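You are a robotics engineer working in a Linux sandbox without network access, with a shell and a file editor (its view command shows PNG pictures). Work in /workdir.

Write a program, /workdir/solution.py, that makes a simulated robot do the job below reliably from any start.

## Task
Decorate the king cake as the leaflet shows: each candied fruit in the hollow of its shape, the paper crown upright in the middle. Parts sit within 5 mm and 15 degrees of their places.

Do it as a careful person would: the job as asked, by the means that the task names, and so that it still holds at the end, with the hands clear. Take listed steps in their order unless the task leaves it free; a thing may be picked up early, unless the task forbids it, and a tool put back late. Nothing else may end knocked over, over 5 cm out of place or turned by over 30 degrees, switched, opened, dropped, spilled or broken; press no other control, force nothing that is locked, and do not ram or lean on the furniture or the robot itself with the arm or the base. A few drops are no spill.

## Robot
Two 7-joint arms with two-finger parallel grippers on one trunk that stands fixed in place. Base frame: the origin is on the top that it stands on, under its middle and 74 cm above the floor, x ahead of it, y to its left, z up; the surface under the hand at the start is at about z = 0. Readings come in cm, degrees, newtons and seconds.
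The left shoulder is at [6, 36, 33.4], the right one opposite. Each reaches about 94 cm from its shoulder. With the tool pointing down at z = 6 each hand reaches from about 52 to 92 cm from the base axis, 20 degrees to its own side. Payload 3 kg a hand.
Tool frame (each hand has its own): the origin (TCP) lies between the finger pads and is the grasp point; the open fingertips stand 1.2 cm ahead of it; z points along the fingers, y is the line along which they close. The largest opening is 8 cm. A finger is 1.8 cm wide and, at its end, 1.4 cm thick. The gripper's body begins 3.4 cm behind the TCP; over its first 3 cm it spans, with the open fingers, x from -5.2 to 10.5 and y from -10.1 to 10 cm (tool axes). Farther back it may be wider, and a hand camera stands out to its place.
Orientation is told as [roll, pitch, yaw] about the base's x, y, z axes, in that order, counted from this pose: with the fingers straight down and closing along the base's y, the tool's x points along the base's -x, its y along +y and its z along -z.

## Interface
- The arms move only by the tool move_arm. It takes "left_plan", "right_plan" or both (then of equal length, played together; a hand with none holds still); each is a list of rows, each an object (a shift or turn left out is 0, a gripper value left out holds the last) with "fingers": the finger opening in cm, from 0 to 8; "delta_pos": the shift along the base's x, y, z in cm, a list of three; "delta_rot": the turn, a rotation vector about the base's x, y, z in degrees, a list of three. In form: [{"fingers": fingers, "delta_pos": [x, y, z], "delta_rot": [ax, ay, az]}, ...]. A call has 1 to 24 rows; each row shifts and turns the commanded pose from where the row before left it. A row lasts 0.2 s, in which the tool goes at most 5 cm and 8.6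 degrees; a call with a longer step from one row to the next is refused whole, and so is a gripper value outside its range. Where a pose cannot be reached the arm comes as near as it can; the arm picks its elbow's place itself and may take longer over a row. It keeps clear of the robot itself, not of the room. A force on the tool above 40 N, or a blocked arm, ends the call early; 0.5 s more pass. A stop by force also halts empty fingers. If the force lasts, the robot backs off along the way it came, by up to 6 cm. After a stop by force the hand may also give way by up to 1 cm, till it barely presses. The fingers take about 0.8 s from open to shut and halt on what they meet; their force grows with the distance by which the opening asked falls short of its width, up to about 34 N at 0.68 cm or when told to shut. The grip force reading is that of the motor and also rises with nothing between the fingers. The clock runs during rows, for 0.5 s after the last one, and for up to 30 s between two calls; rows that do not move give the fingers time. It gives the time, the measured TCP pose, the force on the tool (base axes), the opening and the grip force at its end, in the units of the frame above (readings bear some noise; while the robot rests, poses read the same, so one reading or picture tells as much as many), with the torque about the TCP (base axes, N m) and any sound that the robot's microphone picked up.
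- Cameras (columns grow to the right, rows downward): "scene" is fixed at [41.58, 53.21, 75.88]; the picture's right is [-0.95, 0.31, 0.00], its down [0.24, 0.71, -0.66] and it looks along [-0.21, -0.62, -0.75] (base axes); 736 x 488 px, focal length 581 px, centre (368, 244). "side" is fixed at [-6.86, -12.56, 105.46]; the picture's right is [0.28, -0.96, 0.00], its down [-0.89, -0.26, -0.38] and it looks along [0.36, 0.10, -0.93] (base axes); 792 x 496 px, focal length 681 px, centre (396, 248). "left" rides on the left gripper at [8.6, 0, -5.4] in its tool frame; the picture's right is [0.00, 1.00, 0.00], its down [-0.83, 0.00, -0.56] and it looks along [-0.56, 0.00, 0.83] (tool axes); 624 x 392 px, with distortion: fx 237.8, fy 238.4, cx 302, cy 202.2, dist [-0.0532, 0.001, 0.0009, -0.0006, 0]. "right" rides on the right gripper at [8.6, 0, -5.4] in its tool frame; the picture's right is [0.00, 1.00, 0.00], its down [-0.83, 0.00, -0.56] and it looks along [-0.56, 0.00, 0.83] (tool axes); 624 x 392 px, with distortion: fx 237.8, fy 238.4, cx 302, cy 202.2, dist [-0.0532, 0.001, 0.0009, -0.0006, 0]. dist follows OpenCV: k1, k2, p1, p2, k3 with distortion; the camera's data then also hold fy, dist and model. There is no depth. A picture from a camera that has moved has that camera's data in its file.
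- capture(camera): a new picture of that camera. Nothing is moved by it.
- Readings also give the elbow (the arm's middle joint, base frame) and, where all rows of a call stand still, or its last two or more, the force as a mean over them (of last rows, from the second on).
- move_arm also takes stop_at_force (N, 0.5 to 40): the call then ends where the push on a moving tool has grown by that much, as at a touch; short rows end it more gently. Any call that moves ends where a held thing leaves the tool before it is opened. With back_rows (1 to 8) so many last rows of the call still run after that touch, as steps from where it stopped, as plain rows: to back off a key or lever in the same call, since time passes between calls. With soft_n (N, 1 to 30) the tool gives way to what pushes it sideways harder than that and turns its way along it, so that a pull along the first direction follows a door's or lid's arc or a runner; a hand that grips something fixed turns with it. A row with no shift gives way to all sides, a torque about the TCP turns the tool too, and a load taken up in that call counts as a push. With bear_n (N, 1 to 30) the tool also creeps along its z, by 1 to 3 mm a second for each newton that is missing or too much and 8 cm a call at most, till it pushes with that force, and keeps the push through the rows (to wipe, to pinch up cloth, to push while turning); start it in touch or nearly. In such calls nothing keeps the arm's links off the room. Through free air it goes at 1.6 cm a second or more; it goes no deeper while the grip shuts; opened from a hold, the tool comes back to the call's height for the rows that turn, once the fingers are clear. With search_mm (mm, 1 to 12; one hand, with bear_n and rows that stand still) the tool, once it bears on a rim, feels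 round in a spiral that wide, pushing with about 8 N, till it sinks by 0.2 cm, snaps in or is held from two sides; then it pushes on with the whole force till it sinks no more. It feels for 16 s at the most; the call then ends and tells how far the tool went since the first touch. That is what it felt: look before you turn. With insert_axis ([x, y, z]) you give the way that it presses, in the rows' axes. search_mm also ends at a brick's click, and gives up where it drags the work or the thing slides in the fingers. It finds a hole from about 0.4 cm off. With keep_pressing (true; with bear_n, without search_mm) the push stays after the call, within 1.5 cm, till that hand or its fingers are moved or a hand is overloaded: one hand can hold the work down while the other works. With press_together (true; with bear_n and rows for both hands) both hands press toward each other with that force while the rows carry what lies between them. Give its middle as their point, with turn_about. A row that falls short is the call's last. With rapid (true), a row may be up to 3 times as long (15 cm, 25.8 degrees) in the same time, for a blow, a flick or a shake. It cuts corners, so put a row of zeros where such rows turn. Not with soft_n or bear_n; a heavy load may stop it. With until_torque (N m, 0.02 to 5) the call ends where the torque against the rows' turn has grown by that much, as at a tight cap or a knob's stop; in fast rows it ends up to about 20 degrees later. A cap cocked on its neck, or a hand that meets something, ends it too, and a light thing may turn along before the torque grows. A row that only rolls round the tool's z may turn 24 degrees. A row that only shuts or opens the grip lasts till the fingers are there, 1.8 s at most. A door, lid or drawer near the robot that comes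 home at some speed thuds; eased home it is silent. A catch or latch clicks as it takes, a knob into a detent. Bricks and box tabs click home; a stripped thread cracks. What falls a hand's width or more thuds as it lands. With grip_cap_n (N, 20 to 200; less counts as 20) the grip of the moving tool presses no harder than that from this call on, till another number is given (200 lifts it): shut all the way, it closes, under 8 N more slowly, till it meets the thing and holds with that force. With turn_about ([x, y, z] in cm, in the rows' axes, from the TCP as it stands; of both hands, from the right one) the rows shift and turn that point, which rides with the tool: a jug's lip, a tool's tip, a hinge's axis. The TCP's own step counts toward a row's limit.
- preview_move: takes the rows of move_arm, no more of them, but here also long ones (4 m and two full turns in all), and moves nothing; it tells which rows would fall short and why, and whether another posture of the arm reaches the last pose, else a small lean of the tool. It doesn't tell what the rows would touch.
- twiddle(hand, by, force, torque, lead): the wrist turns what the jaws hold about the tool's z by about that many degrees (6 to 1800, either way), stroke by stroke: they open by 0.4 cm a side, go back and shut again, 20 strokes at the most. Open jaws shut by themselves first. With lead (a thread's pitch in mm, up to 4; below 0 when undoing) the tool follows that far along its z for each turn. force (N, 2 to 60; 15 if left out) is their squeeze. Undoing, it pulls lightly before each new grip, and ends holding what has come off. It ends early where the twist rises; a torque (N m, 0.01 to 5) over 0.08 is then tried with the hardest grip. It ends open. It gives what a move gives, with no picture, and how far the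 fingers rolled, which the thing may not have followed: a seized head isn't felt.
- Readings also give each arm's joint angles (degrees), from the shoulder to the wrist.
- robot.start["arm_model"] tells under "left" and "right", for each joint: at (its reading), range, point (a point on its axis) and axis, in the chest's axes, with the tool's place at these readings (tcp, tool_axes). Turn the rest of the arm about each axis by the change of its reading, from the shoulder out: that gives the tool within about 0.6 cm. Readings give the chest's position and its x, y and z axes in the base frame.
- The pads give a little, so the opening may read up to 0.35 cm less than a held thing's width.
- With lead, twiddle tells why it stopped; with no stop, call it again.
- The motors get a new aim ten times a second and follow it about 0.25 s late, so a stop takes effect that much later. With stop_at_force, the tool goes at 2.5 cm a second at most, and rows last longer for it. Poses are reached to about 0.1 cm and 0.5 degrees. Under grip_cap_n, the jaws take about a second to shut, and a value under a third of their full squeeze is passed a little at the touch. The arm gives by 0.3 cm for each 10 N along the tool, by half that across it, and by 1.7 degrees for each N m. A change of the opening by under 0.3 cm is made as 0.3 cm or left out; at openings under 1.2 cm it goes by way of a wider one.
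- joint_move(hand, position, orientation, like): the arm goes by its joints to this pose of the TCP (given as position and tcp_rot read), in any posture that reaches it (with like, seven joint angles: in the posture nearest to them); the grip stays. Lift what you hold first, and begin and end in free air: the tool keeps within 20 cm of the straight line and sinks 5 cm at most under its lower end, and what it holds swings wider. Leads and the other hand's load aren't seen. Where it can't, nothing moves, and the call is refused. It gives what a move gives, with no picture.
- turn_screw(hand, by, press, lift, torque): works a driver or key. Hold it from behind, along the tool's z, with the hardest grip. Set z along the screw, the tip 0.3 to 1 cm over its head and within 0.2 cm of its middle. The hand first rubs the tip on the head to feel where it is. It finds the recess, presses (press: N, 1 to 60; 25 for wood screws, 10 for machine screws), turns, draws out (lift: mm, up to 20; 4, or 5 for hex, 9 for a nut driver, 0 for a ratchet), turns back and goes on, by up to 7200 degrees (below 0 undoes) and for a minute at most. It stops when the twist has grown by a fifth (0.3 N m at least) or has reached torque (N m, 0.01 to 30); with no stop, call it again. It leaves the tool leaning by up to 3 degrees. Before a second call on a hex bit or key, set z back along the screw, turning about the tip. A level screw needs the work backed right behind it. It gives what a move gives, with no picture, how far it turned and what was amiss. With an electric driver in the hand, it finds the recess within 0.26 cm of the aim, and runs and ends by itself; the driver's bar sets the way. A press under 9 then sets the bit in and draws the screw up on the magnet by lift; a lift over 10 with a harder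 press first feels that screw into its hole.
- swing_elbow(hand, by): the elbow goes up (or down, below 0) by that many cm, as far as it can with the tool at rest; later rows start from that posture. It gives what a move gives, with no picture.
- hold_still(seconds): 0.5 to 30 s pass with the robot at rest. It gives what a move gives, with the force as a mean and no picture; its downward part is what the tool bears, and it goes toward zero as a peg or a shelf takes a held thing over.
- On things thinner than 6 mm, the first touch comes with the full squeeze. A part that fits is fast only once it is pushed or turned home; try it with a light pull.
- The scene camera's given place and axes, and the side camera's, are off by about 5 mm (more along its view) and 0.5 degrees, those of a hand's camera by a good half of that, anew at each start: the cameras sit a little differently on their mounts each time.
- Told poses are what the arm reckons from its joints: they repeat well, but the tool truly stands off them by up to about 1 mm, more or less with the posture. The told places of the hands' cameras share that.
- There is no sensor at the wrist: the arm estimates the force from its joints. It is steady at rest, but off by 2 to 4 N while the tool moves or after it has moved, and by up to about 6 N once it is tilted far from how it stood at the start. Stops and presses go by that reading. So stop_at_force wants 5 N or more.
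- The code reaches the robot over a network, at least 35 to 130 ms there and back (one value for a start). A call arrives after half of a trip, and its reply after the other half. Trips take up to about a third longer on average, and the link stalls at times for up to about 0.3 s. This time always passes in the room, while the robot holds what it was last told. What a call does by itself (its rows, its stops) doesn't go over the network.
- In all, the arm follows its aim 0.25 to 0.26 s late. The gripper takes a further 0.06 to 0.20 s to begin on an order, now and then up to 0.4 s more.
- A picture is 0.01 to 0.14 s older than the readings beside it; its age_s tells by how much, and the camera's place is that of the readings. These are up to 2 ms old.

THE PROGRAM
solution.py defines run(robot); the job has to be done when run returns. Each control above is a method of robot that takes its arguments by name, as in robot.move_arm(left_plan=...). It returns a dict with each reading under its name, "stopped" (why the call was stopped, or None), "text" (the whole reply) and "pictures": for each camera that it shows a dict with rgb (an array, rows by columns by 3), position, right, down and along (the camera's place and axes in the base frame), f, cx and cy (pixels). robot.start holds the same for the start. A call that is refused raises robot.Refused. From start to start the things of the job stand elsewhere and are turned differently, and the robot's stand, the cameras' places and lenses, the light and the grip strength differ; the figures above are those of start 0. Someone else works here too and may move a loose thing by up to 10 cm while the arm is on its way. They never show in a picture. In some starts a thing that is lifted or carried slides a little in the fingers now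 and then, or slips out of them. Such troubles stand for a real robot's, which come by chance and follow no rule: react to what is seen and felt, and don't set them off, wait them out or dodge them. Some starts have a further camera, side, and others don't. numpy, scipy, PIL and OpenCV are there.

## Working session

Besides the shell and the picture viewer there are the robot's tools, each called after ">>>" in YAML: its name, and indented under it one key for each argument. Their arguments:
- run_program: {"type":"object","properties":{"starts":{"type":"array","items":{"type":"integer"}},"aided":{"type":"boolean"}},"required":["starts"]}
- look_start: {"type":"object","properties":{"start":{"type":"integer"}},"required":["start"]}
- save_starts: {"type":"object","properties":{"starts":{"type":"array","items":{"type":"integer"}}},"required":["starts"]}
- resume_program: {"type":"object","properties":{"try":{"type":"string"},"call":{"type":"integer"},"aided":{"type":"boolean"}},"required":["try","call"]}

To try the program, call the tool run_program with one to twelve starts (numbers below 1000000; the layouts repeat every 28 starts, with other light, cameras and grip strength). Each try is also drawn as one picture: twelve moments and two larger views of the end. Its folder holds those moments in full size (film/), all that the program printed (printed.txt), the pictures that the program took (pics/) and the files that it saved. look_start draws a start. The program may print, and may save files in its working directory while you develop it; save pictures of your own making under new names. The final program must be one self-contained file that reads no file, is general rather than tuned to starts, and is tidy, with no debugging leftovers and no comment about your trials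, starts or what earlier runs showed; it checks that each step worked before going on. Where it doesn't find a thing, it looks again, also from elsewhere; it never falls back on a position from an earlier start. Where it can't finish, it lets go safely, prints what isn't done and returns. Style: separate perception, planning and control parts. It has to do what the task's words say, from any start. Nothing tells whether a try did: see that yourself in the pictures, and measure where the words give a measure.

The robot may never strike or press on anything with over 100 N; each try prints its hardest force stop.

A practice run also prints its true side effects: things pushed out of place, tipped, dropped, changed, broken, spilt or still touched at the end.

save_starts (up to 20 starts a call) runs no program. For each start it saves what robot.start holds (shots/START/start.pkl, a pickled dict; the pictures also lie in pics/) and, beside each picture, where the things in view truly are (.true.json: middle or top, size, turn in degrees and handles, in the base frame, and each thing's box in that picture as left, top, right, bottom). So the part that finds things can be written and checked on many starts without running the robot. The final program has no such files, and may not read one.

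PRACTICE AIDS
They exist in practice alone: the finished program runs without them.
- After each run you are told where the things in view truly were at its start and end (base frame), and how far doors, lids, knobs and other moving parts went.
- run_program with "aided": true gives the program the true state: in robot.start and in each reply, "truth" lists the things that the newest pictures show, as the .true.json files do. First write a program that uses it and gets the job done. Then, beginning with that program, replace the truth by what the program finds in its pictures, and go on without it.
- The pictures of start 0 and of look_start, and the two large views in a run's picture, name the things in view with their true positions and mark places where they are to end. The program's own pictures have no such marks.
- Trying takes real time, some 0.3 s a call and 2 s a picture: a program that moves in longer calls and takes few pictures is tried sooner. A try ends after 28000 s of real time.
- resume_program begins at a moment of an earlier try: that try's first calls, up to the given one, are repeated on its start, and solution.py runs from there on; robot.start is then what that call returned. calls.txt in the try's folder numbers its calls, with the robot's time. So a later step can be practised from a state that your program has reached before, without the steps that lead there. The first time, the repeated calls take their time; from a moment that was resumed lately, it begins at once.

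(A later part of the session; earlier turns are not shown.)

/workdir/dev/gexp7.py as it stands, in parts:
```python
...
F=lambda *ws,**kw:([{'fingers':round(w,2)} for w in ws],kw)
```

```bash
cd /workdir && cat src/b_perception.py
```

```text
# ======================================================================================
# Perception
# ======================================================================================

WOOD = Colour((22, 38), (0.32, 0.68), (25, 300))
BARE_WOOD = Colour((28, 44), (0.25, 0.7), (25, 300))        # to tell it from brown things that stand on it
WHITE = Colour((-200, 200), (-1, 0.28), (70, 300))
CRUMB = Colour((31, 58), (0.28, 0.8))
CRUST = Colour((6, 32), (0.56, 2))
COLOURS_ON_CAKE = {ORANGE: Colour((11, 34), (0.76, 2)),     # to tell it from the crumb
                   CROWN: Colour((28, 52), (0.36, 2))}      # its thin wall, from above against the plate
PALE_GOLD = Colour((24, 56), (0.27, 2))                     # the crown where it mirrors a dish
WOOD_TINT = np.array([0.26, 0.0, -0.43])    # logarithms of red, green and blue over green, under white light
DARK_LEVEL = 12.0       # added to pixel values so that their logarithms stay calm in the dark
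MOUNT_SPREAD = np.array([0.3, 0.3, 0.4, 0.006, 0.006, 0.006])
TABLE_SPAN = ((-10, 90), (-130, 100))
LEVEL_WAYS = np.eye(3)[:2]
COARSE_BLUR, FINE_BLUR = 1.6, 0.8
CLEAR_OUTLINE, FAINT_OUTLINE = 0.33, 0.24


class View:
    """A picture with its camera's pose and lens. The correction of the pose is shared and may change."""

    def __init__(self, picture, camera, correction, gains):
        self.camera, self.correction = camera, correction
        self.told_position = np.array(picture["position"], float)
        self.told_axes = np.column_stack([picture["right"], picture["down"], picture["along"]])
        self.focal = np.array([picture["f"], picture.get("fy", picture["f"])])
        self.centre = np.array([picture["cx"], picture["cy"]]) - 0.5    # counted from the first pixel's middle
        self.distortion = np.array(picture.get("dist", np.zeros(5)), float)
        self.logs = {0: np.log(np.float32(picture["rgb"] * gains) + DARK_LEVEL)}
        self.clear = np.pad(np.ones(np.array(picture["rgb"].shape[:2]) - 6, np.uint8), 3)

    @property
    def position(self):
        return self.told_position + self.told_axes @ self.correction[:3]

    @property
    def axes(self):
        return self.told_axes @ Rotation.from_rotvec(self.correction[3:]).as_matrix()

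    def project(self, points):
        local = (points - self.position) @ self.axes
        flat = local[..., :2] / np.maximum(local[..., 2:], 0.4 * np.linalg.norm(local, axis=-1, keepdims=True))
        k1, k2, p1, p2, k3 = self.distortion
        square = np.sum(flat ** 2, -1, keepdims=True).clip(None, 4)
        bent = flat * (1 + square * (k1 + square * (k2 + square * k3)) + 2 * flat @ [[p2], [p1]]) + square * [p2, p1]
        return np.where(local[..., 2:] > 0, self.centre + self.focal * bent, -1e3)

    def point_at(self, pixel, level):
        """Where the pixel's ray meets a height."""
        flat = cv2.undistortPoints(((pixel - self.centre) / self.focal).reshape(1, 1, 2), np.eye(3), self.distortion)
        ray = self.axes @ np.append(flat, 1)
        return self.position + ray * (level - self.position[2]) / min(ray[2], -1e-3)

    def scale_at(self, point):
        """Pixels to the cm."""
        return self.focal[0] / max((point - self.position) @ self.axes[:, 2], 1.0)

    def slant_at(self, point):
        ray = self.position - point
        return np.arccos(ray[2] / np.linalg.norm(ray))

    def blurred(self, blur):
        if blur not in self.logs:
            self.logs[blur] = cv2.GaussianBlur(self.logs[0], (0, 0), blur)
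        return self.logs[blur]

    def sample(self, pixels, blur=0.8):
        """Logarithms of the colours at a table of pixels."""
        return cv2.remap(self.blurred(blur), np.float32(pixels), None, cv2.INTER_LINEAR)

    def shows(self, pixels):
        return mask_at(self.clear, pixels)

    def mask_of(self, bodies, margin=0):
        """The pixels that convex bodies cover, each given by points."""
        mask = np.zeros_like(self.clear)
        for body in bodies:
            pixels = self.project(body)
            pixels = pixels[pixels[:, 0] != -1e3]
            if len(pixels):
                cv2.fillConvexPoly(mask, cv2.convexHull(np.int32(np.round(pixels * 16))), 1, shift=4)
        return cv2.dilate(mask, np.ones((2 * margin + 1,) * 2, np.uint8))


def colours(logs):
    return np.exp(logs) - np.float32(DARK_LEVEL)


def mask_at(mask, pixels):
    column, row = np.moveaxis(np.clip(np.round(pixels), 0, np.array(mask.shape[::-1]) - 1).astype(int), -1, 0)
    return mask[row, column] > 0


def finger_bodies(opening):
    """The pad and the shank of each finger, in the tool frame."""
    def section(z, inner, outer, half_width):
        return [(x, opening / 2 + y, z) for x in (-half_width, half_width) for y in (inner, outer)]
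    pad = section(FINGERTIP, 0, 1.4, FINGER_HALF_WIDTH) + section(-0.7, 0, 1.5, FINGER_HALF_WIDTH)
    shank = section(-0.4, 0.7, 1.6, FINGER_HALF_WIDTH) + section(-3.4, 1.3, 3.4, 1.2)
    return [np.array(body) * [1, side, 1] for body in (pad, shank) for side in (-1, 1)]


# ---- patterns of colour, seen from above -------------------------------------------------

def grid(xs, ys, level=0.0):
    return np.stack(np.meshgrid(xs, ys, [level], indexing="ij"), -1)[:, :, 0]


def from_above(views, points, colour):
    """How well each point of a grid has the colour, as a mean over the views that show it."""
    total, count = 0.0, 0
    for view in views:
        pixels = view.project(points)
        shown = view.shows(pixels)
        total, count = total + shown * colour.match(colours(view.sample(pixels))), count + shown
    return np.float32(total / np.maximum(count, 1))


@dataclass(frozen=True)
class Pattern:
    """How a flat thing looks: regions(points in its frame) gives each colour's share of the points."""
    regions: callable
    level: float
    radius: float

    def scores(self, views, xs, ys, yaws):
        """How well it fits at each yaw and place, from -1 to 1."""
        step = xs[1] - xs[0]
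        pad = int(self.radius / step) + 1
        around = grid(*[np.arange(-pad, pad + 1) * step] * 2)
        points = grid(*[axis[0] + np.arange(-pad, len(axis) + pad) * step for axis in (xs, ys)], self.level)
        evidence, scores = {}, np.zeros((len(yaws), len(xs), len(ys)))
        for score, yaw in zip(scores, yaws):
            regions = {colour: share / share.sum() for colour, share in self.regions(around @ turn_z(yaw)).items()}
            for colour, share in regions.items():
                if colour not in evidence:
                    evidence[colour] = from_above(views, points, colour)
                kernel = share - (sum(regions.values()) - share) / (len(regions) - 1)
                score += cv2.filter2D(evidence[colour], -1, kernel)[pad:-pad, pad:-pad] / len(regions)
        return scores

    def find(self, views, span, yaws, step, apart_from=()):
        """Its best pose within a span of x and y, not on the given flats, and the score there."""
        for _ in range(2):
            xs, ys = (np.arange(low, high + step, step) for low, high in span)
            scores = self.scores(views, xs, ys, yaws)
            for flat in apart_from:
                scores[:, np.linalg.norm(grid(xs, ys)[..., :2] - flat.xy, axis=2) < self.radius] = -1
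            turn, row, column = np.unravel_index(scores.argmax(), scores.shape)
            best = Flat(np.array([xs[row], ys[column]]), yaws[turn])
            span, step = best.xy[:, None] + [-1.5 * step, 1.5 * step], step / 3
            yaws = best.yaw + np.linspace(-0.75, 0.75, 7) * (yaws[1] - yaws[0])
        return best, scores.max()


def ramp(depth):
    """The share of a grid's cell that lies within an edge, at that depth from it."""
    return np.clip(depth / 0.4 + 0.5, 0, 1)


def dish_regions(points):
    over = np.abs(points[..., :2]) - np.array(DISH_SIZE) / 2 + 2
    outside = np.linalg.norm(np.maximum(over, 0), axis=-1) + np.minimum(over.max(-1), 0) - 2
    return {WHITE: ramp(-outside) * ramp(outside + 2.5), WOOD: ramp(outside) * ramp(2 - outside)}


def leaflet_regions(points):
    behind, within = points[..., 0], LEAFLET_WIDTH / 2 - np.abs(points[..., 1])
    sheet = ramp(behind) * ramp(within)
    near = ramp(behind + 2) * ramp(1.5 - behind) * ramp(within + 4)
    return {WHITE: sheet * near, WOOD: (1 - sheet) * near}


def cake_regions(points):
    hollows = 0
    for seat in cake_seats(Flat(np.zeros(2), 0.0))[:-1]:
        length, width, squareness = seat.kind.hollow
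        local = ((points - seat.foot) @ seat.rot)[..., :2] / [length / 2, width / 2]
        hollows = hollows + ramp((1 - np.linalg.norm(local, squareness, axis=-1)) * width / 2)
    ring = ramp(CAKE_HALF_WIDTH - 0.8 - np.abs(np.linalg.norm(points, axis=-1) - HOLLOW_RING))
    return {CRUMB: hollows, CRUST: ring * (1 - hollows)}


DISH_PATTERN = Pattern(dish_regions, DISH_RIM - 0.2, 15.5)
LEAFLET_PATTERN = Pattern(leaflet_regions, 0.0, LEAFLET_WIDTH / 2 + 5)
CAKE_PATTERN = Pattern(cake_regions, HOLLOW_RIM, HOLLOW_RING + CAKE_HALF_WIDTH)


# ---- outlines ----------------------------------------------------------------------------

@dataclass
class Outline:
    """Points of a thing that lie on its outline in a view, with the outward normals in the picture."""
    view: View
    colour: Colour
    points: np.ndarray
    normals: np.ndarray
    share: float            # how much of the whole outline they stand for
    decoy: Colour = None    # edges against this colour may belong to something else

    @classmethod
    def of(cls, view, pieces, colour, count=48):
        """The outline of a body of convex pieces, as far as the picture shows it."""
        points, normals = [], []
        for piece in pieces:
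            pixels = view.project(piece)
            loop = cv2.convexHull(np.float32(pixels), returnPoints=False)[:, 0]
            loop = np.append(loop, loop[0])
            sides = np.diff(pixels[loop], axis=0)
            run = np.append(0, np.cumsum(np.linalg.norm(sides, axis=1) + 1e-6))
            stations = np.linspace(0, run[-1], 2 * max(count // len(pieces), 10) + 1)[1::2]
            points.append(np.column_stack([np.interp(stations, run, axis) for axis in piece[loop].T]))
            normals.append((sides[:, ::-1] * [1, -1] / np.diff(run)[:, None])[np.searchsorted(run, stations) - 1])
        points, normals = np.vstack(points), np.vstack(normals)
        whole = cls(view, colour, points, normals, 1.0)
        if len(pieces) > 1:
            whole = replace(whole.only(~mask_at(view.mask_of(pieces), view.project(points) + 2 * normals)), share=1.0)
        return whole.only(view.shows(view.project(whole.points) + whole.normals))

    def only(self, keep):
        return replace(self, points=self.points[keep], normals=self.normals[keep],
                       share=self.share * keep.sum() / max(len(keep), 1))

    def scores(self, shifts, blur):
        """For each shift, how clearly an edge with the thing's colour on its inner side runs along it."""
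        if len(self.points) < 4:
            return np.zeros(len(shifts))
        pixels, step = self.view.project(self.points + shifts[:, None]), 1.3 * blur * self.normals
        deep, inner, outer, far = (self.view.sample(pixels + times * step, blur) for times in (-2, -1, 1, 2))
        jump = inner - outer
        contrast = np.linalg.norm(jump - 0.5 * jump.mean(-1, keepdims=True), axis=-1)
        belongs = self.colour.may_match(colours(deep))
        if self.decoy:
            belongs = belongs * (1 - self.decoy.match(colours(far)))
        return np.mean(belongs * contrast / (contrast + 0.25), axis=1)

    def best_shift(self, directions, reach, blur, stiffness=0.0):
        """The shift within reach along the directions that fits best, and its score."""
        steps = np.linspace(-reach, reach, 2 * int(reach * self.view.scale_at(self.points.mean(0)) / blur + 1.5) + 1)
        shifts = np.stack(np.meshgrid(*[steps] * len(directions)), -1).reshape(-1, len(directions)) @ directions
        scores = self.scores(shifts, blur)
        best = np.argmax(scores - stiffness * np.sum(shifts ** 2, 1))
        return shifts[best], scores[best]


def hollow_rim(seat):
    rim = oval(*seat.kind.hollow)
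    return seat.foot + (rim + (HOLLOW_RIM - HOLLOW_FLOOR - 0.04 * rim[:, :1] ** 2) * UP) @ seat.rot.T


def cake_hull(cake):
    outer = 2 * (HOLLOW_RING + CAKE_HALF_WIDTH)
    return cake.to_base(layered(outer, outer, [(0, 1), (3.5, 1), (5, 0.9), (CAKE_TOP, 0.75)]))


def dish_floor(dish):
    return dish.to_base(oval(DISH_SIZE[0] - 2, DISH_SIZE[1] - 2, 8) + DISH_FLOOR * UP)


def leaflet_hull(leaflet):
    top = LEAFLET_HEIGHT * np.array([np.tan(LEAFLET_LEAN), 0, 1])
    return leaflet.to_base([share * top + [0, y, 0] for share in np.linspace(0, 1, 6)
                            for y in np.linspace(-0.52, 0.52, 9) * LEAFLET_WIDTH])


# ---- the scene ---------------------------------------------------------------------------

class Perception:
    """Keeps the scene up to date from pictures."""

    def __init__(self, scene, start):
        self.scene = scene
        self.corrections = {camera: np.zeros(6) for camera in start["pictures"]}
        self.casts = {camera: [] for camera in start["pictures"]}
        self.sightings = []     # view, point in the cake's frame and pixel, for the hand cameras' calibration

    def view(self, picture, camera, reply):
        view = View(picture, camera, self.corrections[camera], self.white_balance(picture["rgb"], camera))
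        if camera in HANDS:
            position, rot = tool_pose(reply, camera)
            fingers = [position + body @ rot.T for body in finger_bodies(reply[f"{camera}_opening"])]
            view.clear[view.mask_of(fingers) > 0] = 0
            view.clear[int(0.945 * len(view.clear)):] = 0
        return view

    def white_balance(self, rgb, camera):
        """Gains that undo the camera's colour cast, judged by the wood in its pictures so far."""
        rgb = cv2.resize(np.float32(rgb), None, fx=0.125, fy=0.125, interpolation=cv2.INTER_AREA)
        wood = rgb[(WOOD.match(rgb) > 0.3) & (rgb.max(-1) < 245) & (rgb.min(-1) > 20)]
        if len(wood) > 0.15 * rgb[..., 0].size:
            self.casts[camera].append(np.median(np.log(wood / wood[:, 1:2]), 0) - WOOD_TINT)
        return np.exp(-np.median(self.casts[camera] or [np.zeros(3)], 0))

    # ---- the table ----

    def map_table(self, views):
        """Finds the leaflet, the dishes and the table's edges in the hands' views."""
        views = [view for view in views if view.camera in HANDS]
        if self.scene.cake:
            self.find_leaflet(views)
            self.find_dishes(views)
        self.find_edges(views)

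    def find_edges(self, views):
        """The table reaches as far as its top has been seen."""
        xs, ys = (np.arange(low, high, 1.0) for low, high in TABLE_SPAN)
        wood = from_above(views, grid(xs, ys), WOOD) > 0.7
        labels, count = ndimage.label(ndimage.binary_opening(wood, np.ones((4, 4))))
        rows, columns = np.nonzero((labels > 0) & (np.bincount(labels.ravel())[labels] > 150))
        if not count or not len(rows):
            return
        self.scene.far_edge, self.scene.right_edge = xs[rows.max()], ys[columns.min()]
        if self.scene.dishes:
            beside = max(dish.to_base(oval(*DISH_SIZE, 8))[:, 1].max() for dish in self.scene.dishes)
            lane = xs[(xs > CLUTTER_FRONT + 2) & (xs < self.scene.cake.xy[0] + PLATE_RADIUS - 2)]
            bare = from_above(views, grid(lane, ys), BARE_WOOD) > 0.7
            taken = ndimage.binary_opening(~bare & (ys > beside + 1), np.ones((4, 4))).any(0)
            self.scene.left_edge = ys[taken].min(initial=ys[-1]) - 1

    def find_leaflet(self, views):
        x, y = self.scene.cake.xy
        leaflet, score = LEAFLET_PATTERN.find(views, ((x + 5, x + 35), (y - 25, y + 25)),
                                              np.radians(np.arange(-30, 31, 3)), 0.6)
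        if score > 0.35:
            self.scene.leaflets = [leaflet]

    def find_dishes(self, views):
        x, y = self.scene.cake.xy
        self.scene.dishes = []
        while len(self.scene.dishes) < 2:
            dish, score = DISH_PATTERN.find(views, ((x - 22, x + 22), (y - 50, y + 50)),
                                            np.radians(np.arange(0, 180, 6)), 0.6, self.scene.dishes)
            if score < 0.5:
                break
            self.scene.dishes.append(dish)

    def follow_dishes(self, view):
        """Finds those dishes anew that the view shows."""
        for dish in self.scene.dishes:
            if view.slant_at(np.append(dish.xy, 0)) < np.radians(35):
                others = [other for other in self.scene.dishes if other is not dish]
                seen, score = DISH_PATTERN.find([view], dish.xy[:, None] + [-12, 12],
                                                np.radians(np.arange(0, 180, 6)), 0.6, others)
                if score > 0.5 and np.abs(seen.to_base(oval(*DISH_SIZE)) - dish.to_base(oval(*DISH_SIZE))).max() > 1:
                    dish.xy, dish.yaw = seen.xy, seen.yaw

    # ---- the cake ----

    def find_cake(self, views, near=None):
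        """Looks for the ring of hollows, all over the table or near a place."""
        span, yaws = TABLE_SPAN, np.radians(np.arange(-60, 60, 4))
        if near:
            span, yaws = near.xy[:, None] + [-13, 13], near.yaw + yaws / (2 if self.landmark_parts() else 1)
        cake, score = CAKE_PATTERN.find(views, span, yaws, 0.4 if near else 0.6)
        if score > 0.2:
            self.scene.put_cake(cake)
        return score > 0.2

    def landmark_parts(self):
        return [part for part in self.scene.parts if self.scene.is_on_cake(part.foot)]

    def sight_cake(self, view, reach):
        """The empty hollows and the fruits that are in plain view: where each is expected, its shift, its score."""
        fruits = [part for part in self.landmark_parts() if part.kind is not CROWN]
        marks = [(part.middle, self.outline_of(view, part)) for part in fruits]
        marks += [(hollow_rim(seat).mean(0), Outline.of(view, [hollow_rim(seat)], CRUMB))
                  for seat in self.scene.seats[:-1] if all(part.misfit(seat)[0] > 2.5 for part in fruits)]
        found = []
        for point, outline in marks:
            if outline.share > 0.7 and view.slant_at(point) < np.radians(55):
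                shift, _ = outline.best_shift(LEVEL_WAYS, reach, COARSE_BLUR)
                more, score = replace(outline, points=outline.points + shift).best_shift(LEVEL_WAYS, 0.2, FINE_BLUR)
                found.append((point, shift + more, score))
        return found

    def fit_cake(self, view, calibrate):
        """Refines the cake's pose. To calibrate, it fits the hand cameras' mounts too, to all such views."""
        cake = self.scene.cake
        fresh = [(view, cake.to_local(point), view.project(point + shift))
                 for point, shift, score in self.sight_cake(view, 1.0) if score > FAINT_OUTLINE]
        if len(fresh) < 6:
            return False
        self.sightings = self.sightings + [fresh] if calibrate else []
        groups = [(group[0][0], np.array([s[1] for s in group]), np.array([s[2] for s in group]))
                  for group in self.sightings or [fresh]]
        mounts = [self.corrections[hand] for hand in HANDS if calibrate]

        def misses(values):
            for mount, correction in zip(mounts, values[3:].reshape(-1, 6)):
                mount[:] = correction * MOUNT_SPREAD
            pose = Flat(values[:2], values[2])
            return np.concatenate([(seen.project(pose.to_base(points)) - pixels).ravel()
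                                   for seen, points, pixels in groups] + [values[3:]])

        first = np.concatenate([cake.xy, [cake.yaw], *(mount / MOUNT_SPREAD for mount in mounts)])
        best = least_squares(misses, first, loss="soft_l1").x
        self.scene.put_cake(Flat(best[:2], best[2]))
        return np.median(np.abs(misses(best))) < 1.5

    def cake_has_moved(self, view):
        marks = self.sight_cake(view, 0.6)
        steady = [score > FAINT_OUTLINE and np.linalg.norm(shift) < 0.35 for _, shift, score in marks]
        return len(marks) >= 3 and np.mean(steady) < 0.3

    # ---- the parts ----

    def colour_of(self, part):
        if self.scene.rests_on_cake(part):
            return COLOURS_ON_CAKE.get(part.kind, part.kind.colour)
        return PALE_GOLD if part.kind is CROWN and self.scene.dish_under(part.foot) else part.kind.colour

    def outline_of(self, view, part):
        """The part's outline without what the cake hides of it."""
        outline = Outline.of(view, part.pieces(), self.colour_of(part), 96 if part.kind is CROWN else 48)
        rays, hidden = view.position - outline.points, np.zeros(len(outline.points), bool)
        for level, half_width in ((HOLLOW_RIM, CAKE_HALF_WIDTH - 1.2), (3.2, CAKE_HALF_WIDTH)):
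            way = rays * np.maximum(level - outline.points[:, 2:], 0) / rays[:, 2:]
            from_middle = np.linalg.norm((outline.points + way)[:, :2] - self.scene.cake.xy, axis=1)
            hidden |= (np.linalg.norm(way[:, :2], axis=1) > 0.4) & (np.abs(from_middle - HOLLOW_RING) < half_width)
        by_sugar = part.kind is ORANGE and self.scene.rests_on_cake(part)
        return replace(outline.only(~hidden), decoy=WHITE if by_sugar else None)

    def fit_part(self, view, part, reach, turn, ways=LEVEL_WAYS, stiffness=0.0):
        """The part, shifted and turned to where its outline fits best, and the score there."""
        coarse_turns = np.linspace(-1, 1, 2 * int(turn / 0.2 + 0.5) + 1) * min(turn, part.kind.period / 2)
        stages = ((reach, COARSE_BLUR, coarse_turns, stiffness),
                  (0.2, FINE_BLUR, np.linspace(-0.12, 0.12, 7), stiffness))
        for reach, blur, turns, stiffness in stages:
            tries = []
            for angle in turns if part.kind.period and len(turns) > 1 else [0.0]:
                turned = replace(part, rot=part.rot @ turn_z(angle))
                outline = self.outline_of(view, turned)
                if outline.share > 0.25:
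                    shift, score = outline.best_shift(ways, reach, blur, stiffness)
                    tries.append((replace(turned, foot=turned.foot + shift), score))
            if not tries:
                return part, 0.0
            part, score = max(tries, key=lambda fit: fit[1])
        return part, score

    @staticmethod
    def doubt(view, part):
        return 0.03 + 0.004 * np.linalg.norm(view.position - part.middle) / np.cos(view.slant_at(part.middle)) ** 2

    def measure(self, view, part, reach=0.8, turn=0.4):
        """Fits the part near where it is known to be and blends the result in. False if it is not there."""
        seen, score = self.fit_part(view, part, reach, turn)
        if score < FAINT_OUTLINE or not self.is_there(view, seen):
            return False
        old, new = min(part.doubt, 10) + 0.05, self.doubt(view, seen)
        weight = 1.0 if seen.misfit(part)[0] > 2 * (old + new) else old ** 2 / (old ** 2 + new ** 2)
        part.foot = part.foot + weight * (seen.foot - part.foot)
        part.rot = Rotation.from_rotvec(weight * turns_between(part.rot, seen.rot)).as_matrix() @ part.rot
        part.doubt = new * np.sqrt(weight)
        return True

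    def colour_share(self, view, part):
        """How much of the part's place in the picture has its colour or is too dark to tell."""
        rgb = colours(view.blurred(FINE_BLUR)[view.mask_of(part.pieces()) & view.clear > 0])[None]
        if not rgb.size:
            return 1.0
        return self.colour_of(part).may_match(rgb).mean()

    def is_there(self, view, part):
        return self.colour_share(view, part) > 0.3

    def is_in_sight(self, view, part):
        return (np.linalg.norm(view.position - part.middle) < 50 and view.slant_at(part.middle) < np.radians(58)
                and self.outline_of(view, part).share > 0.65)

    def spot_parts(self, view, but=None):
        """Measures the loose parts in sight anew, forgets those that are gone and adds new ones."""
        parts = self.scene.parts
        missed = [part for part in parts if part is not but and not self.scene.is_on_cake(part.foot)
                  and self.is_in_sight(view, part) and not self.measure(view, part, 0.6, 0.2)]
        covered = [cake_hull(self.scene.cake), *map(leaflet_hull, self.scene.leaflets)]
        free = view.clear & ~view.mask_of(covered + [part.points() for part in parts if part not in missed], 3)
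        fresh = self.new_parts(view, CROWN, free)      # first, since its wall can pass for an orange
        free = free & ~view.mask_of([part.points() for part in missed + fresh if part.kind is CROWN], 3)
        fresh += [part for kind in FRUITS for part in self.new_parts(view, kind, free)]
        for part in missed:
            if self.colour_share(view, part) < 0.2 or any(
                    other.kind is part.kind and other.misfit(part)[0] < part.kind.length for other in fresh):
                parts.remove(part)
        parts += fresh

    def new_parts(self, view, kind, free):
        """Parts of the kind among the blobs of its colour in the free pixels."""
        rgb = colours(view.blurred(FINE_BLUR))
        coloured = kind.colour.match(rgb) > 0.5
        if kind is CROWN:
            coloured = coloured | (PALE_GOLD.match(rgb) > 0.5) & view.mask_of(map(dish_floor, self.scene.dishes))
        mask = cv2.morphologyEx(coloured & free, cv2.MORPH_CLOSE, np.ones((5 if kind is CROWN else 3,) * 2, np.uint8))
        found = []
        for blob in cv2.findContours(mask, cv2.RETR_EXTERNAL, cv2.CHAIN_APPROX_SIMPLE)[0]:
            moments = cv2.moments(cv2.convexHull(blob))
            if moments["m00"] < 25:
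                continue
            guess = self.part_at(view, kind, np.array([moments["m10"], moments["m01"]]) / moments["m00"])
            size = cv2.contourArea(cv2.convexHull(np.float32(view.project(guess.points()))))
            if not (0.3 < moments["m00"] / size < 2.5 and self.scene.is_on_table(guess.foot)
                    and self.is_in_sight(view, guess)):
                continue
            part, score = self.fit_part(view, guess, 0.3 * kind.length, np.pi / 2)
            rivals = [other for other in self.scene.parts + found if other.kind is not kind]
            if (self.stands_out(view, part, score, coloured) and not self.scene.is_on_cake(part.foot)
                    and all(other.misfit(part)[0] > 1.2 for other in rivals + found)):
                found.append(replace(part, doubt=self.doubt(view, part)))
        return found

    def stands_out(self, view, part, score, coloured):
        """Whether the outline is clear, and the colour fills it and, round a fruit, does not go on beyond it."""
        outline = self.outline_of(view, part)
        if score < CLEAR_OUTLINE or outline.share < 0.25:
            return False
        beyond = view.project(outline.points) + 4 * outline.normals
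        spill = 0.0 if part.kind is CROWN else mask_at(coloured, beyond).mean()
        fill = coloured[view.mask_of(part.pieces()) & view.clear > 0].mean()
        return score - 0.6 * spill > CLEAR_OUTLINE and fill > 0.3 and self.colour_share(view, part) > 0.45

    def part_at(self, view, kind, pixel):
        level = 0.0
        for _ in range(2):
            middle = view.point_at(pixel, level + kind.height / 2)
            level = self.scene.level_under(middle)
        return Part(kind, middle - kind.height / 2 * UP, np.eye(3))

    def measure_held(self, view, pose, load):
        """The held part's pose in the tool frame, or None if it is not between the fingers."""
        position, rot = pose
        expected = Part(load.kind, position + rot @ load.foot, rot @ load.rot)
        across = np.cross(rot[:, 1], expected.middle - view.position)
        part, score = self.fit_part(view, expected, 1.0, 0.0, [across / np.linalg.norm(across)], stiffness=0.1)
        if score < FAINT_OUTLINE or not self.is_there(view, part):
            return None
        if part.misfit(expected)[0] < 0.15:
            return load
        return Part(load.kind, rot.T @ (part.foot - position), rot.T @ part.rot)
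```

```bash
cd /workdir && cat dev/gexp7.py; cat dev/gexp9.py; cat dev/build.sh; cat dev/hooks.py; ls runs/049_start233 runs/053_start233; ls runs/049_start232/pics | head -3
```

```text
import random, pickle
def run(robot):
    h=min(('left','right'),key=lambda h:robot.start[h+'_position'][2]); t=[robot.start['time_s']]; R=random.Random(1)
    def rd(r):
        dt=r['time_s']-t[0]; t[0]=r['time_s']
        return (r[h+'_opening'],r[h+'_grip_force'],round(dt,1),bool(r['stopped']))
    def call(rows,**kw): return rd(robot.move_arm(**{h+'_plan':rows},**kw))
    f=open('out.txt','w')
    for name,n,calls in TESTS:
        o=[]
        for k in range(n):
            for rows,kw in calls: last=call(rows,**kw)
            o.append('%.2f/%.0f(%.1f)%s'%(*last[:3],'S'*last[3]))
        print(name,' '.join(o),file=f,flush=True)
    call([{'fingers':4.1}])
F=lambda *ws,**kw:([{'fingers':round(w,2)} for w in ws],kw)
import random, pickle
def run(robot):
    h=min(('left','right'),key=lambda h:robot.start[h+'_position'][2]); t=[robot.start['time_s']]; R=random.Random(1)
    def rd(r):
        dt=r['time_s']-t[0]; t[0]=r['time_s']
        return (r[h+'_opening'],r[h+'_grip_force'],round(dt,1),bool(r['stopped']))
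    def call(rows,**kw):
        if rows=='twiddle':
            r=robot.twiddle(hand=h,**kw); TEXT.add(r['text'].split('chest axes')[1][50:400]); return rd(r)
        return rd(robot.move_arm(**{h+'_plan':rows},**kw))
    W=round(robot.start[h+'_opening']-1.3,1); f=open('out.txt','w'); LOG={}; TEXT=set()
    for name,n,calls in TESTS:
        o=LOG[name]=[]
        for k in range(n):
            call([{'fingers':round(W+R.uniform(1.0,1.4),2)}])
            for rows,kw in calls: last=call(rows,**kw)
            o.append((last,rd(robot.hold_still(seconds=0.5))))
        code=lambda x:'H' if max(x[0][1],x[1][1])>LIM else 'S' if x[0][3] or x[1][3] else 'b' if abs(x[0][1]-x[1][1])>3 else '.'
        print(name,''.join(map(code,o)),'F',*['%.0f'%x[1][1] for x in o],'| o',*sorted({x[1][0] for x in o}),'| dt',*['%.0f'%(10*x[0][2]) for x in o],file=f,flush=True)
    call([{'fingers':W+1.3}]); pickle.dump(LOG,open('log2.pkl','wb')); print(*list(TEXT)[:4],sep='\n',file=f)
LIM=19
F=lambda *ws,**kw:([{} if w is None else {'fingers':round(w,2)} for w in ws],kw)
def M(*ws,**kw):
    rows=F(*ws)[0]
    return ([dict(r,delta_pos=[0,0,0.02*(-1)**i]) for i,r in enumerate(rows+[{}]*(len(rows)%2))],kw)
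#!/bin/bash
# usage: build.sh final | dev
cd /workdir; cat src/*.py > solution.py
[ $1 = dev ] && cat dev/hooks.py >> solution.py
python3 -m py_compile solution.py && wc -l solution.py


# ---------------- development hooks (never part of the final program) ----------------
import pickle, sys, time, traceback
np.set_printoptions(precision=2, suppress=True, linewidth=200)
KINDS = {'candied orange': ORANGE, 'candied cherry': CHERRY, 'candied fig': FIG, 'candied pumpkin strip': STRIP, 'paper crown': CROWN}

class Logged:
    def __init__(s, robot):
        s.r = robot; s.start = robot.start; s.Refused = robot.Refused; s.n = 0; s.log = []; s.last = robot.start; s.truth = robot.start.get('truth'); s.notes = []
    def __getattr__(s, name):
        def call(**kw):
            stack = [f.name for f in traceback.extract_stack()[:-1] if not f.name.startswith(('<', '_'))]
            s.n += 1
            try: r = getattr(s.r, name)(**kw)
            except s.Refused as e:
                s.log.append(dict(n=s.n, name=name, kw=kw, stack=stack, refused=str(e))); raise
            if name != 'capture': s.last = r
            else: s.truth = r.get('truth')
            e = dict(n=s.n, name=name, kw=kw, stack=stack, truth=r.get('truth'), read={k: v for k, v in s.last.items() if k not in ('pictures', 'truth', 'arm_model')})
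            if name == 'capture': e['cam'] = {k: v for k, v in r['pictures'][kw['camera']].items() if k != 'rgb'}
            e['scene'] = _snap(); s.log.append(e)
            return r
        return call

def true_part(t):
    c = np.array(t['centre'], float); k = KINDS[t['name']]
    return Part(k, c - k.height / 2 * UP, turn_z(np.radians(t['yaw'])))

def _traced(cls, name, show):
    plain = getattr(cls, name)
    def f(self, *a, **k):
        r = plain(self, *a, **k); show(self, r, *a); return r
    setattr(cls, name, f)
def note(*a, **k): LOG.notes.append((LOG.n, ' '.join(str(x) for x in a)))
_print = print
def print(*a, **k): note(*a); _print(f'#{LOG.n}', *a, **k)
_traced(Job, 'choose_transfer', lambda j, t, k: note('no transfer' if t is None else f"{t.part.kind.name[:6]}{'' if t.seat in j.scene.seats else '>spot'} {t.pick.hold.hand[0]}{t.pick.hold.lean_degrees:+d}{'E' * t.pick.hold.by_ends} c{t.cost:.0f} {t.part.foot[:2]}"))
_traced(Hands, 'grip_gently', lambda h, r, hand, k, w: note(f"grip {h.opening(hand)} {h.squeeze(hand)}N"))
def _placed(j, r, hand, seat, reach, watch):
    p = j.scene.parts[-1]; note('off', p.middle - seat.middle, round(np.degrees(p.misfit(seat)[1])))
_traced(Job, 'set_down', _placed)
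_traced(Job, 'examine', lambda j, r, p: print('examined', p.kind.name, p in j.scene.parts, *[np.round(x, 2) for x in min(p.misfit(s) for s in j.scene.seats)]))
_traced(Job, 'nudge', lambda j, r, p, s: print('nudged', p.kind.name))
def _held(e, r, view, pose, load):
    if r is not load: note('held', None if r is None else r.middle - load.middle)
_traced(Perception, 'measure_held', _held)
def _survey(j, r):
    s = j.scene; note('cake', s.cake.xy, round(np.degrees(s.cake.yaw), 1), 'dishes', len(s.dishes), 'leaflet', len(s.leaflets), 'edges', np.array([s.far_edge, s.right_edge, s.left_edge]) - s.cake.xy[[0, 1, 1]], 'parts', len(s.parts), j.planner.working_hands)
_traced(Job, 'survey', _survey)
def _snap():
    s = JOB.scene
    return dict(parts=[(p.kind.name, p.foot.copy(), p.rot.copy(), p.doubt) for p in s.parts], cake=s.cake and (s.cake.xy.copy(), s.cake.yaw), dishes=[(d.xy, d.yaw) for d in s.dishes], leaflets=[(d.xy, d.yaw) for d in s.leaflets],
                edges=(s.far_edge, s.right_edge, s.left_edge), casts={k: [np.median(v, 0)] * len(v) for k, v in JOB.eyes.casts.items() if v}, corr={k: v.copy() for k, v in JOB.eyes.corrections.items()}, loads={h: (p.kind.name, p.foot.copy(), p.rot.copy()) for h, p in JOB.loads.items()})

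def run(robot):
    global LOG, JOB
    LOG = Logged(robot); t0 = time.process_time()
    JOB = Job(LOG)
    try: JOB.run()
    except Exception: traceback.print_exc(file=sys.stdout)
    finally:
        print('pics', sum(e['name'] == 'capture' for e in LOG.log), 'cpu', round(time.process_time() - t0), 'sim', LOG.last['time_s'])
        pickle.dump(dict(log=LOG.log, notes=LOG.notes, end=_snap(), start={k: v for k, v in robot.start.items() if k != 'pictures'}), open('log.pkl', 'wb'))
runs/049_start233:
calls.txt
film.png
log.pkl
printed.txt
solution.py

runs/053_start233:
calls.txt
film.png
log2.pkl
out.txt
printed.txt
solution.pyls: cannot access 'runs/049_start232/pics': No such file or directory
```

```bash
cd /workdir && sed -n 150,160p runs/049_start233/calls.txt | cut -c1-200; cp dev/gexp7.py solution.py && cat >> solution.py <<'E'
TESTS=[('cap20 shut',1,[F(0,grip_cap_n=20)]),('hold',6,[([{}]*10,{})])]
E
cat dev/showlog.py; cat dev/notes.py; cat dev/figs.py
```

```text
150 216.2 s joint_move
151 216.4 s capture
152 218.4 s move_arm
153 218.6 s capture
154 220.6 s move_arm
155 220.8 s capture
156 222.2 s move_arm
157 223.9 s move_arm
158 224.0 s capture
159 225.4 s hold_still
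160 226.2 s move_arm
import pickle,sys,numpy as np
L=pickle.load(open(f'runs/{sys.argv[1]}/log.pkl','rb'))['log']; a,b=int(sys.argv[2]),int(sys.argv[3])
for e in L:
    if not a<=e['n']<=b: continue
    kw=e['kw']; h=kw.get('hand') or kw.get('camera') or ('left' if 'left_plan' in kw else 'right')
    st='/'.join(x for x in e['stack'] if x not in('run','call','f','do_step','picture'))[-42:]
    if 'refused' in e: print(e['n'],e['name'],st,'REFUSED',np.round(kw.get('position',0),1),np.round(kw.get('orientation',0)),np.round(kw.get('like',0)),e['refused'][:60]); continue
    r=e['read']
    if e['name']=='capture': print(e['n'],'cap',h,st); continue
    print(e['n'],e['name'][:5],h[0],st,r['time_s'],r[h+'_position'],r[h+'_tcp_rot'],'F',r[h+'_ft_force'],'o',r[h+'_opening'],r[h+'_grip_force'],[round(x) for x in r[h+'_joint angles']],r['stopped'] or '', [l for l in r['text'].split('\n') if 'sound' in l or 'heard' in l] or '')
import pickle,sys,glob
for r in sorted(sum([glob.glob('/workdir/runs/'+a) for a in sys.argv[1:]],[])):
    D=pickle.load(open(r+'/log.pkl','rb')); print('==',r[14:],end='')
    for n,t in D['notes']:
        print(('\n#%d '%n if t[:4] not in ('grip','off ','held') else ' | ')+t,end='')
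    print()
import pickle,sys,glob,numpy as np
from scipy.spatial.transform import Rotation as Ro
rows=[]
for r in sorted(sum([glob.glob('/workdir/runs/'+a) for a in sys.argv[2:]],[])):
    try: D=pickle.load(open(r+'/log.pkl','rb')); L=D['log']
    except Exception: continue
    last=None; truth=None
    for e in L:
        if 'refused' in e: continue
        if e['name']=='capture' and e.get('truth'): truth=e['truth']
        if e['name']=='move_arm' and 'grip_gently' in e['stack'] and truth:
            h='left' if 'left_plan' in e['kw'] else 'right'; a=e['kw'][h+'_plan'][-1].get('fingers'); R=e['read']
            if a is not None and a<last[h+'_opening']:
                p=np.array(R[h+'_position']); M=Ro.from_euler('xyz',R[h+'_tcp_rot'],degrees=True).as_matrix()@np.diag([-1.,1,-1])
                T=[t for t in truth if sys.argv[1] in t['name']]
                if T:
                    t=min(T,key=lambda t:np.linalg.norm(np.array(t['centre'])-p))
                    if np.linalg.norm(np.array(t['centre'])-p)<2:
                        ang=(np.degrees(np.arctan2(M[1,1],M[0,1]))-t['yaw'])%180
                        lean=np.degrees(np.arcsin(M[2,0]))
                        rows.append((ang,lean,a,R[h+'_opening'],R[h+'_grip_force'],M.T@(np.array(t['centre'])-p),r[14:],e['n'],t['size'] if 'size' in t else None))
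        last=e['read']
np.set_printoptions(precision=2,suppress=True)
for x in sorted(rows,key=lambda x:x[0]): print('%5.0f lean %4.0f ask %.2f got %.2f %4.1fN'%x[:5],*x[5:])
```

>>> resume_program:
  try: "049_start233"
  call: 155

```text
start 233: the program ran to its end; ended at 239 s after 8 calls; force stops 0; side effects: rei fig1 broken; picture: runs/054_start233/film.png
truly, at the start (base frame, cm): candied orange middle [28.4, -7.9, 1.2], turned 9.0 degrees; candied cherry middle [26.7, -71.6, 1.4], turned 3.0 degrees; candied pumpkin strip middle [33.3, -15.1, 1.1], turned 1.0 degrees; candied fig middle [35.8, -62.1, 1.8], turned -7.0 degrees; candied orange middle [32.2, -70.0, 1.2], turned 38.0 degrees; candied cherry middle [39.5, -9.3, 1.4], turned 12.0 degrees; candied pumpkin strip middle [24.5, -65.2, 1.1], turned 41.0 degrees; candied fig middle [27.1, -14.2, 1.8], turned -23.0 degrees; candied orange middle [38.7, -16.0, 1.2], turned -23.0 degrees; candied cherry middle [34.0, -8.8, 1.4], turned -9.0 degrees; candied pumpkin strip middle [37.8, -68.3, 1.1], turned -5.0 degrees; candied fig middle [30.3, -63.5, 1.8], turned 34.0 degrees; paper crown middle [14.9, -84.7, 2.0], turned 12.0 degrees; cinnamon shaker middle [34.7, 15.5, 4.1], turned -90.0 degrees; fruit dish middle [31.0, -66.8, 0.6], turned -73.0 degrees; fruit dish middle [33.5, -11.9, 0.6], turned -98.0 degrees
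truly, at the end (base frame, cm): candied orange middle [25.5, -38.0, 5.6], turned -1.0 degrees; candied cherry middle [26.7, -71.6, 1.4], turned 3.0 degrees; candied pumpkin strip middle [29.6, -45.1, 5.6], turned 60.0 degrees; candied fig middle [35.8, -62.1, 1.8], turned -7.0 degrees; candied orange middle [37.9, -45.2, 5.6], turned 113.0 degrees; candied cherry middle [39.5, -9.3, 1.4], turned 12.0 degrees; candied pumpkin strip middle [29.6, -30.9, 5.6], turned 121.0 degrees; candied fig middle [27.1, -14.2, 1.8], turned -23.0 degrees; candied orange middle [37.8, -30.9, 5.6], turned 59.0 degrees; candied cherry middle [34.0, -8.8, 1.4], turned -9.0 degrees; candied pumpkin strip middle [41.9, -38.0, 5.6], turned 1.0 degrees; candied fig middle [30.3, -63.5, 1.8], turned 34.0 degrees; paper crown middle [14.9, -84.7, 2.0], turned 12.0 degrees; fruit dish middle [31.0, -66.8, 0.6], turned -73.0 degrees; king cake middle [33.7, -38.0, 2.8], turned -90.0 degrees; leaflet middle [57.1, 39.0, 13.3], turned -90.0 degrees
```

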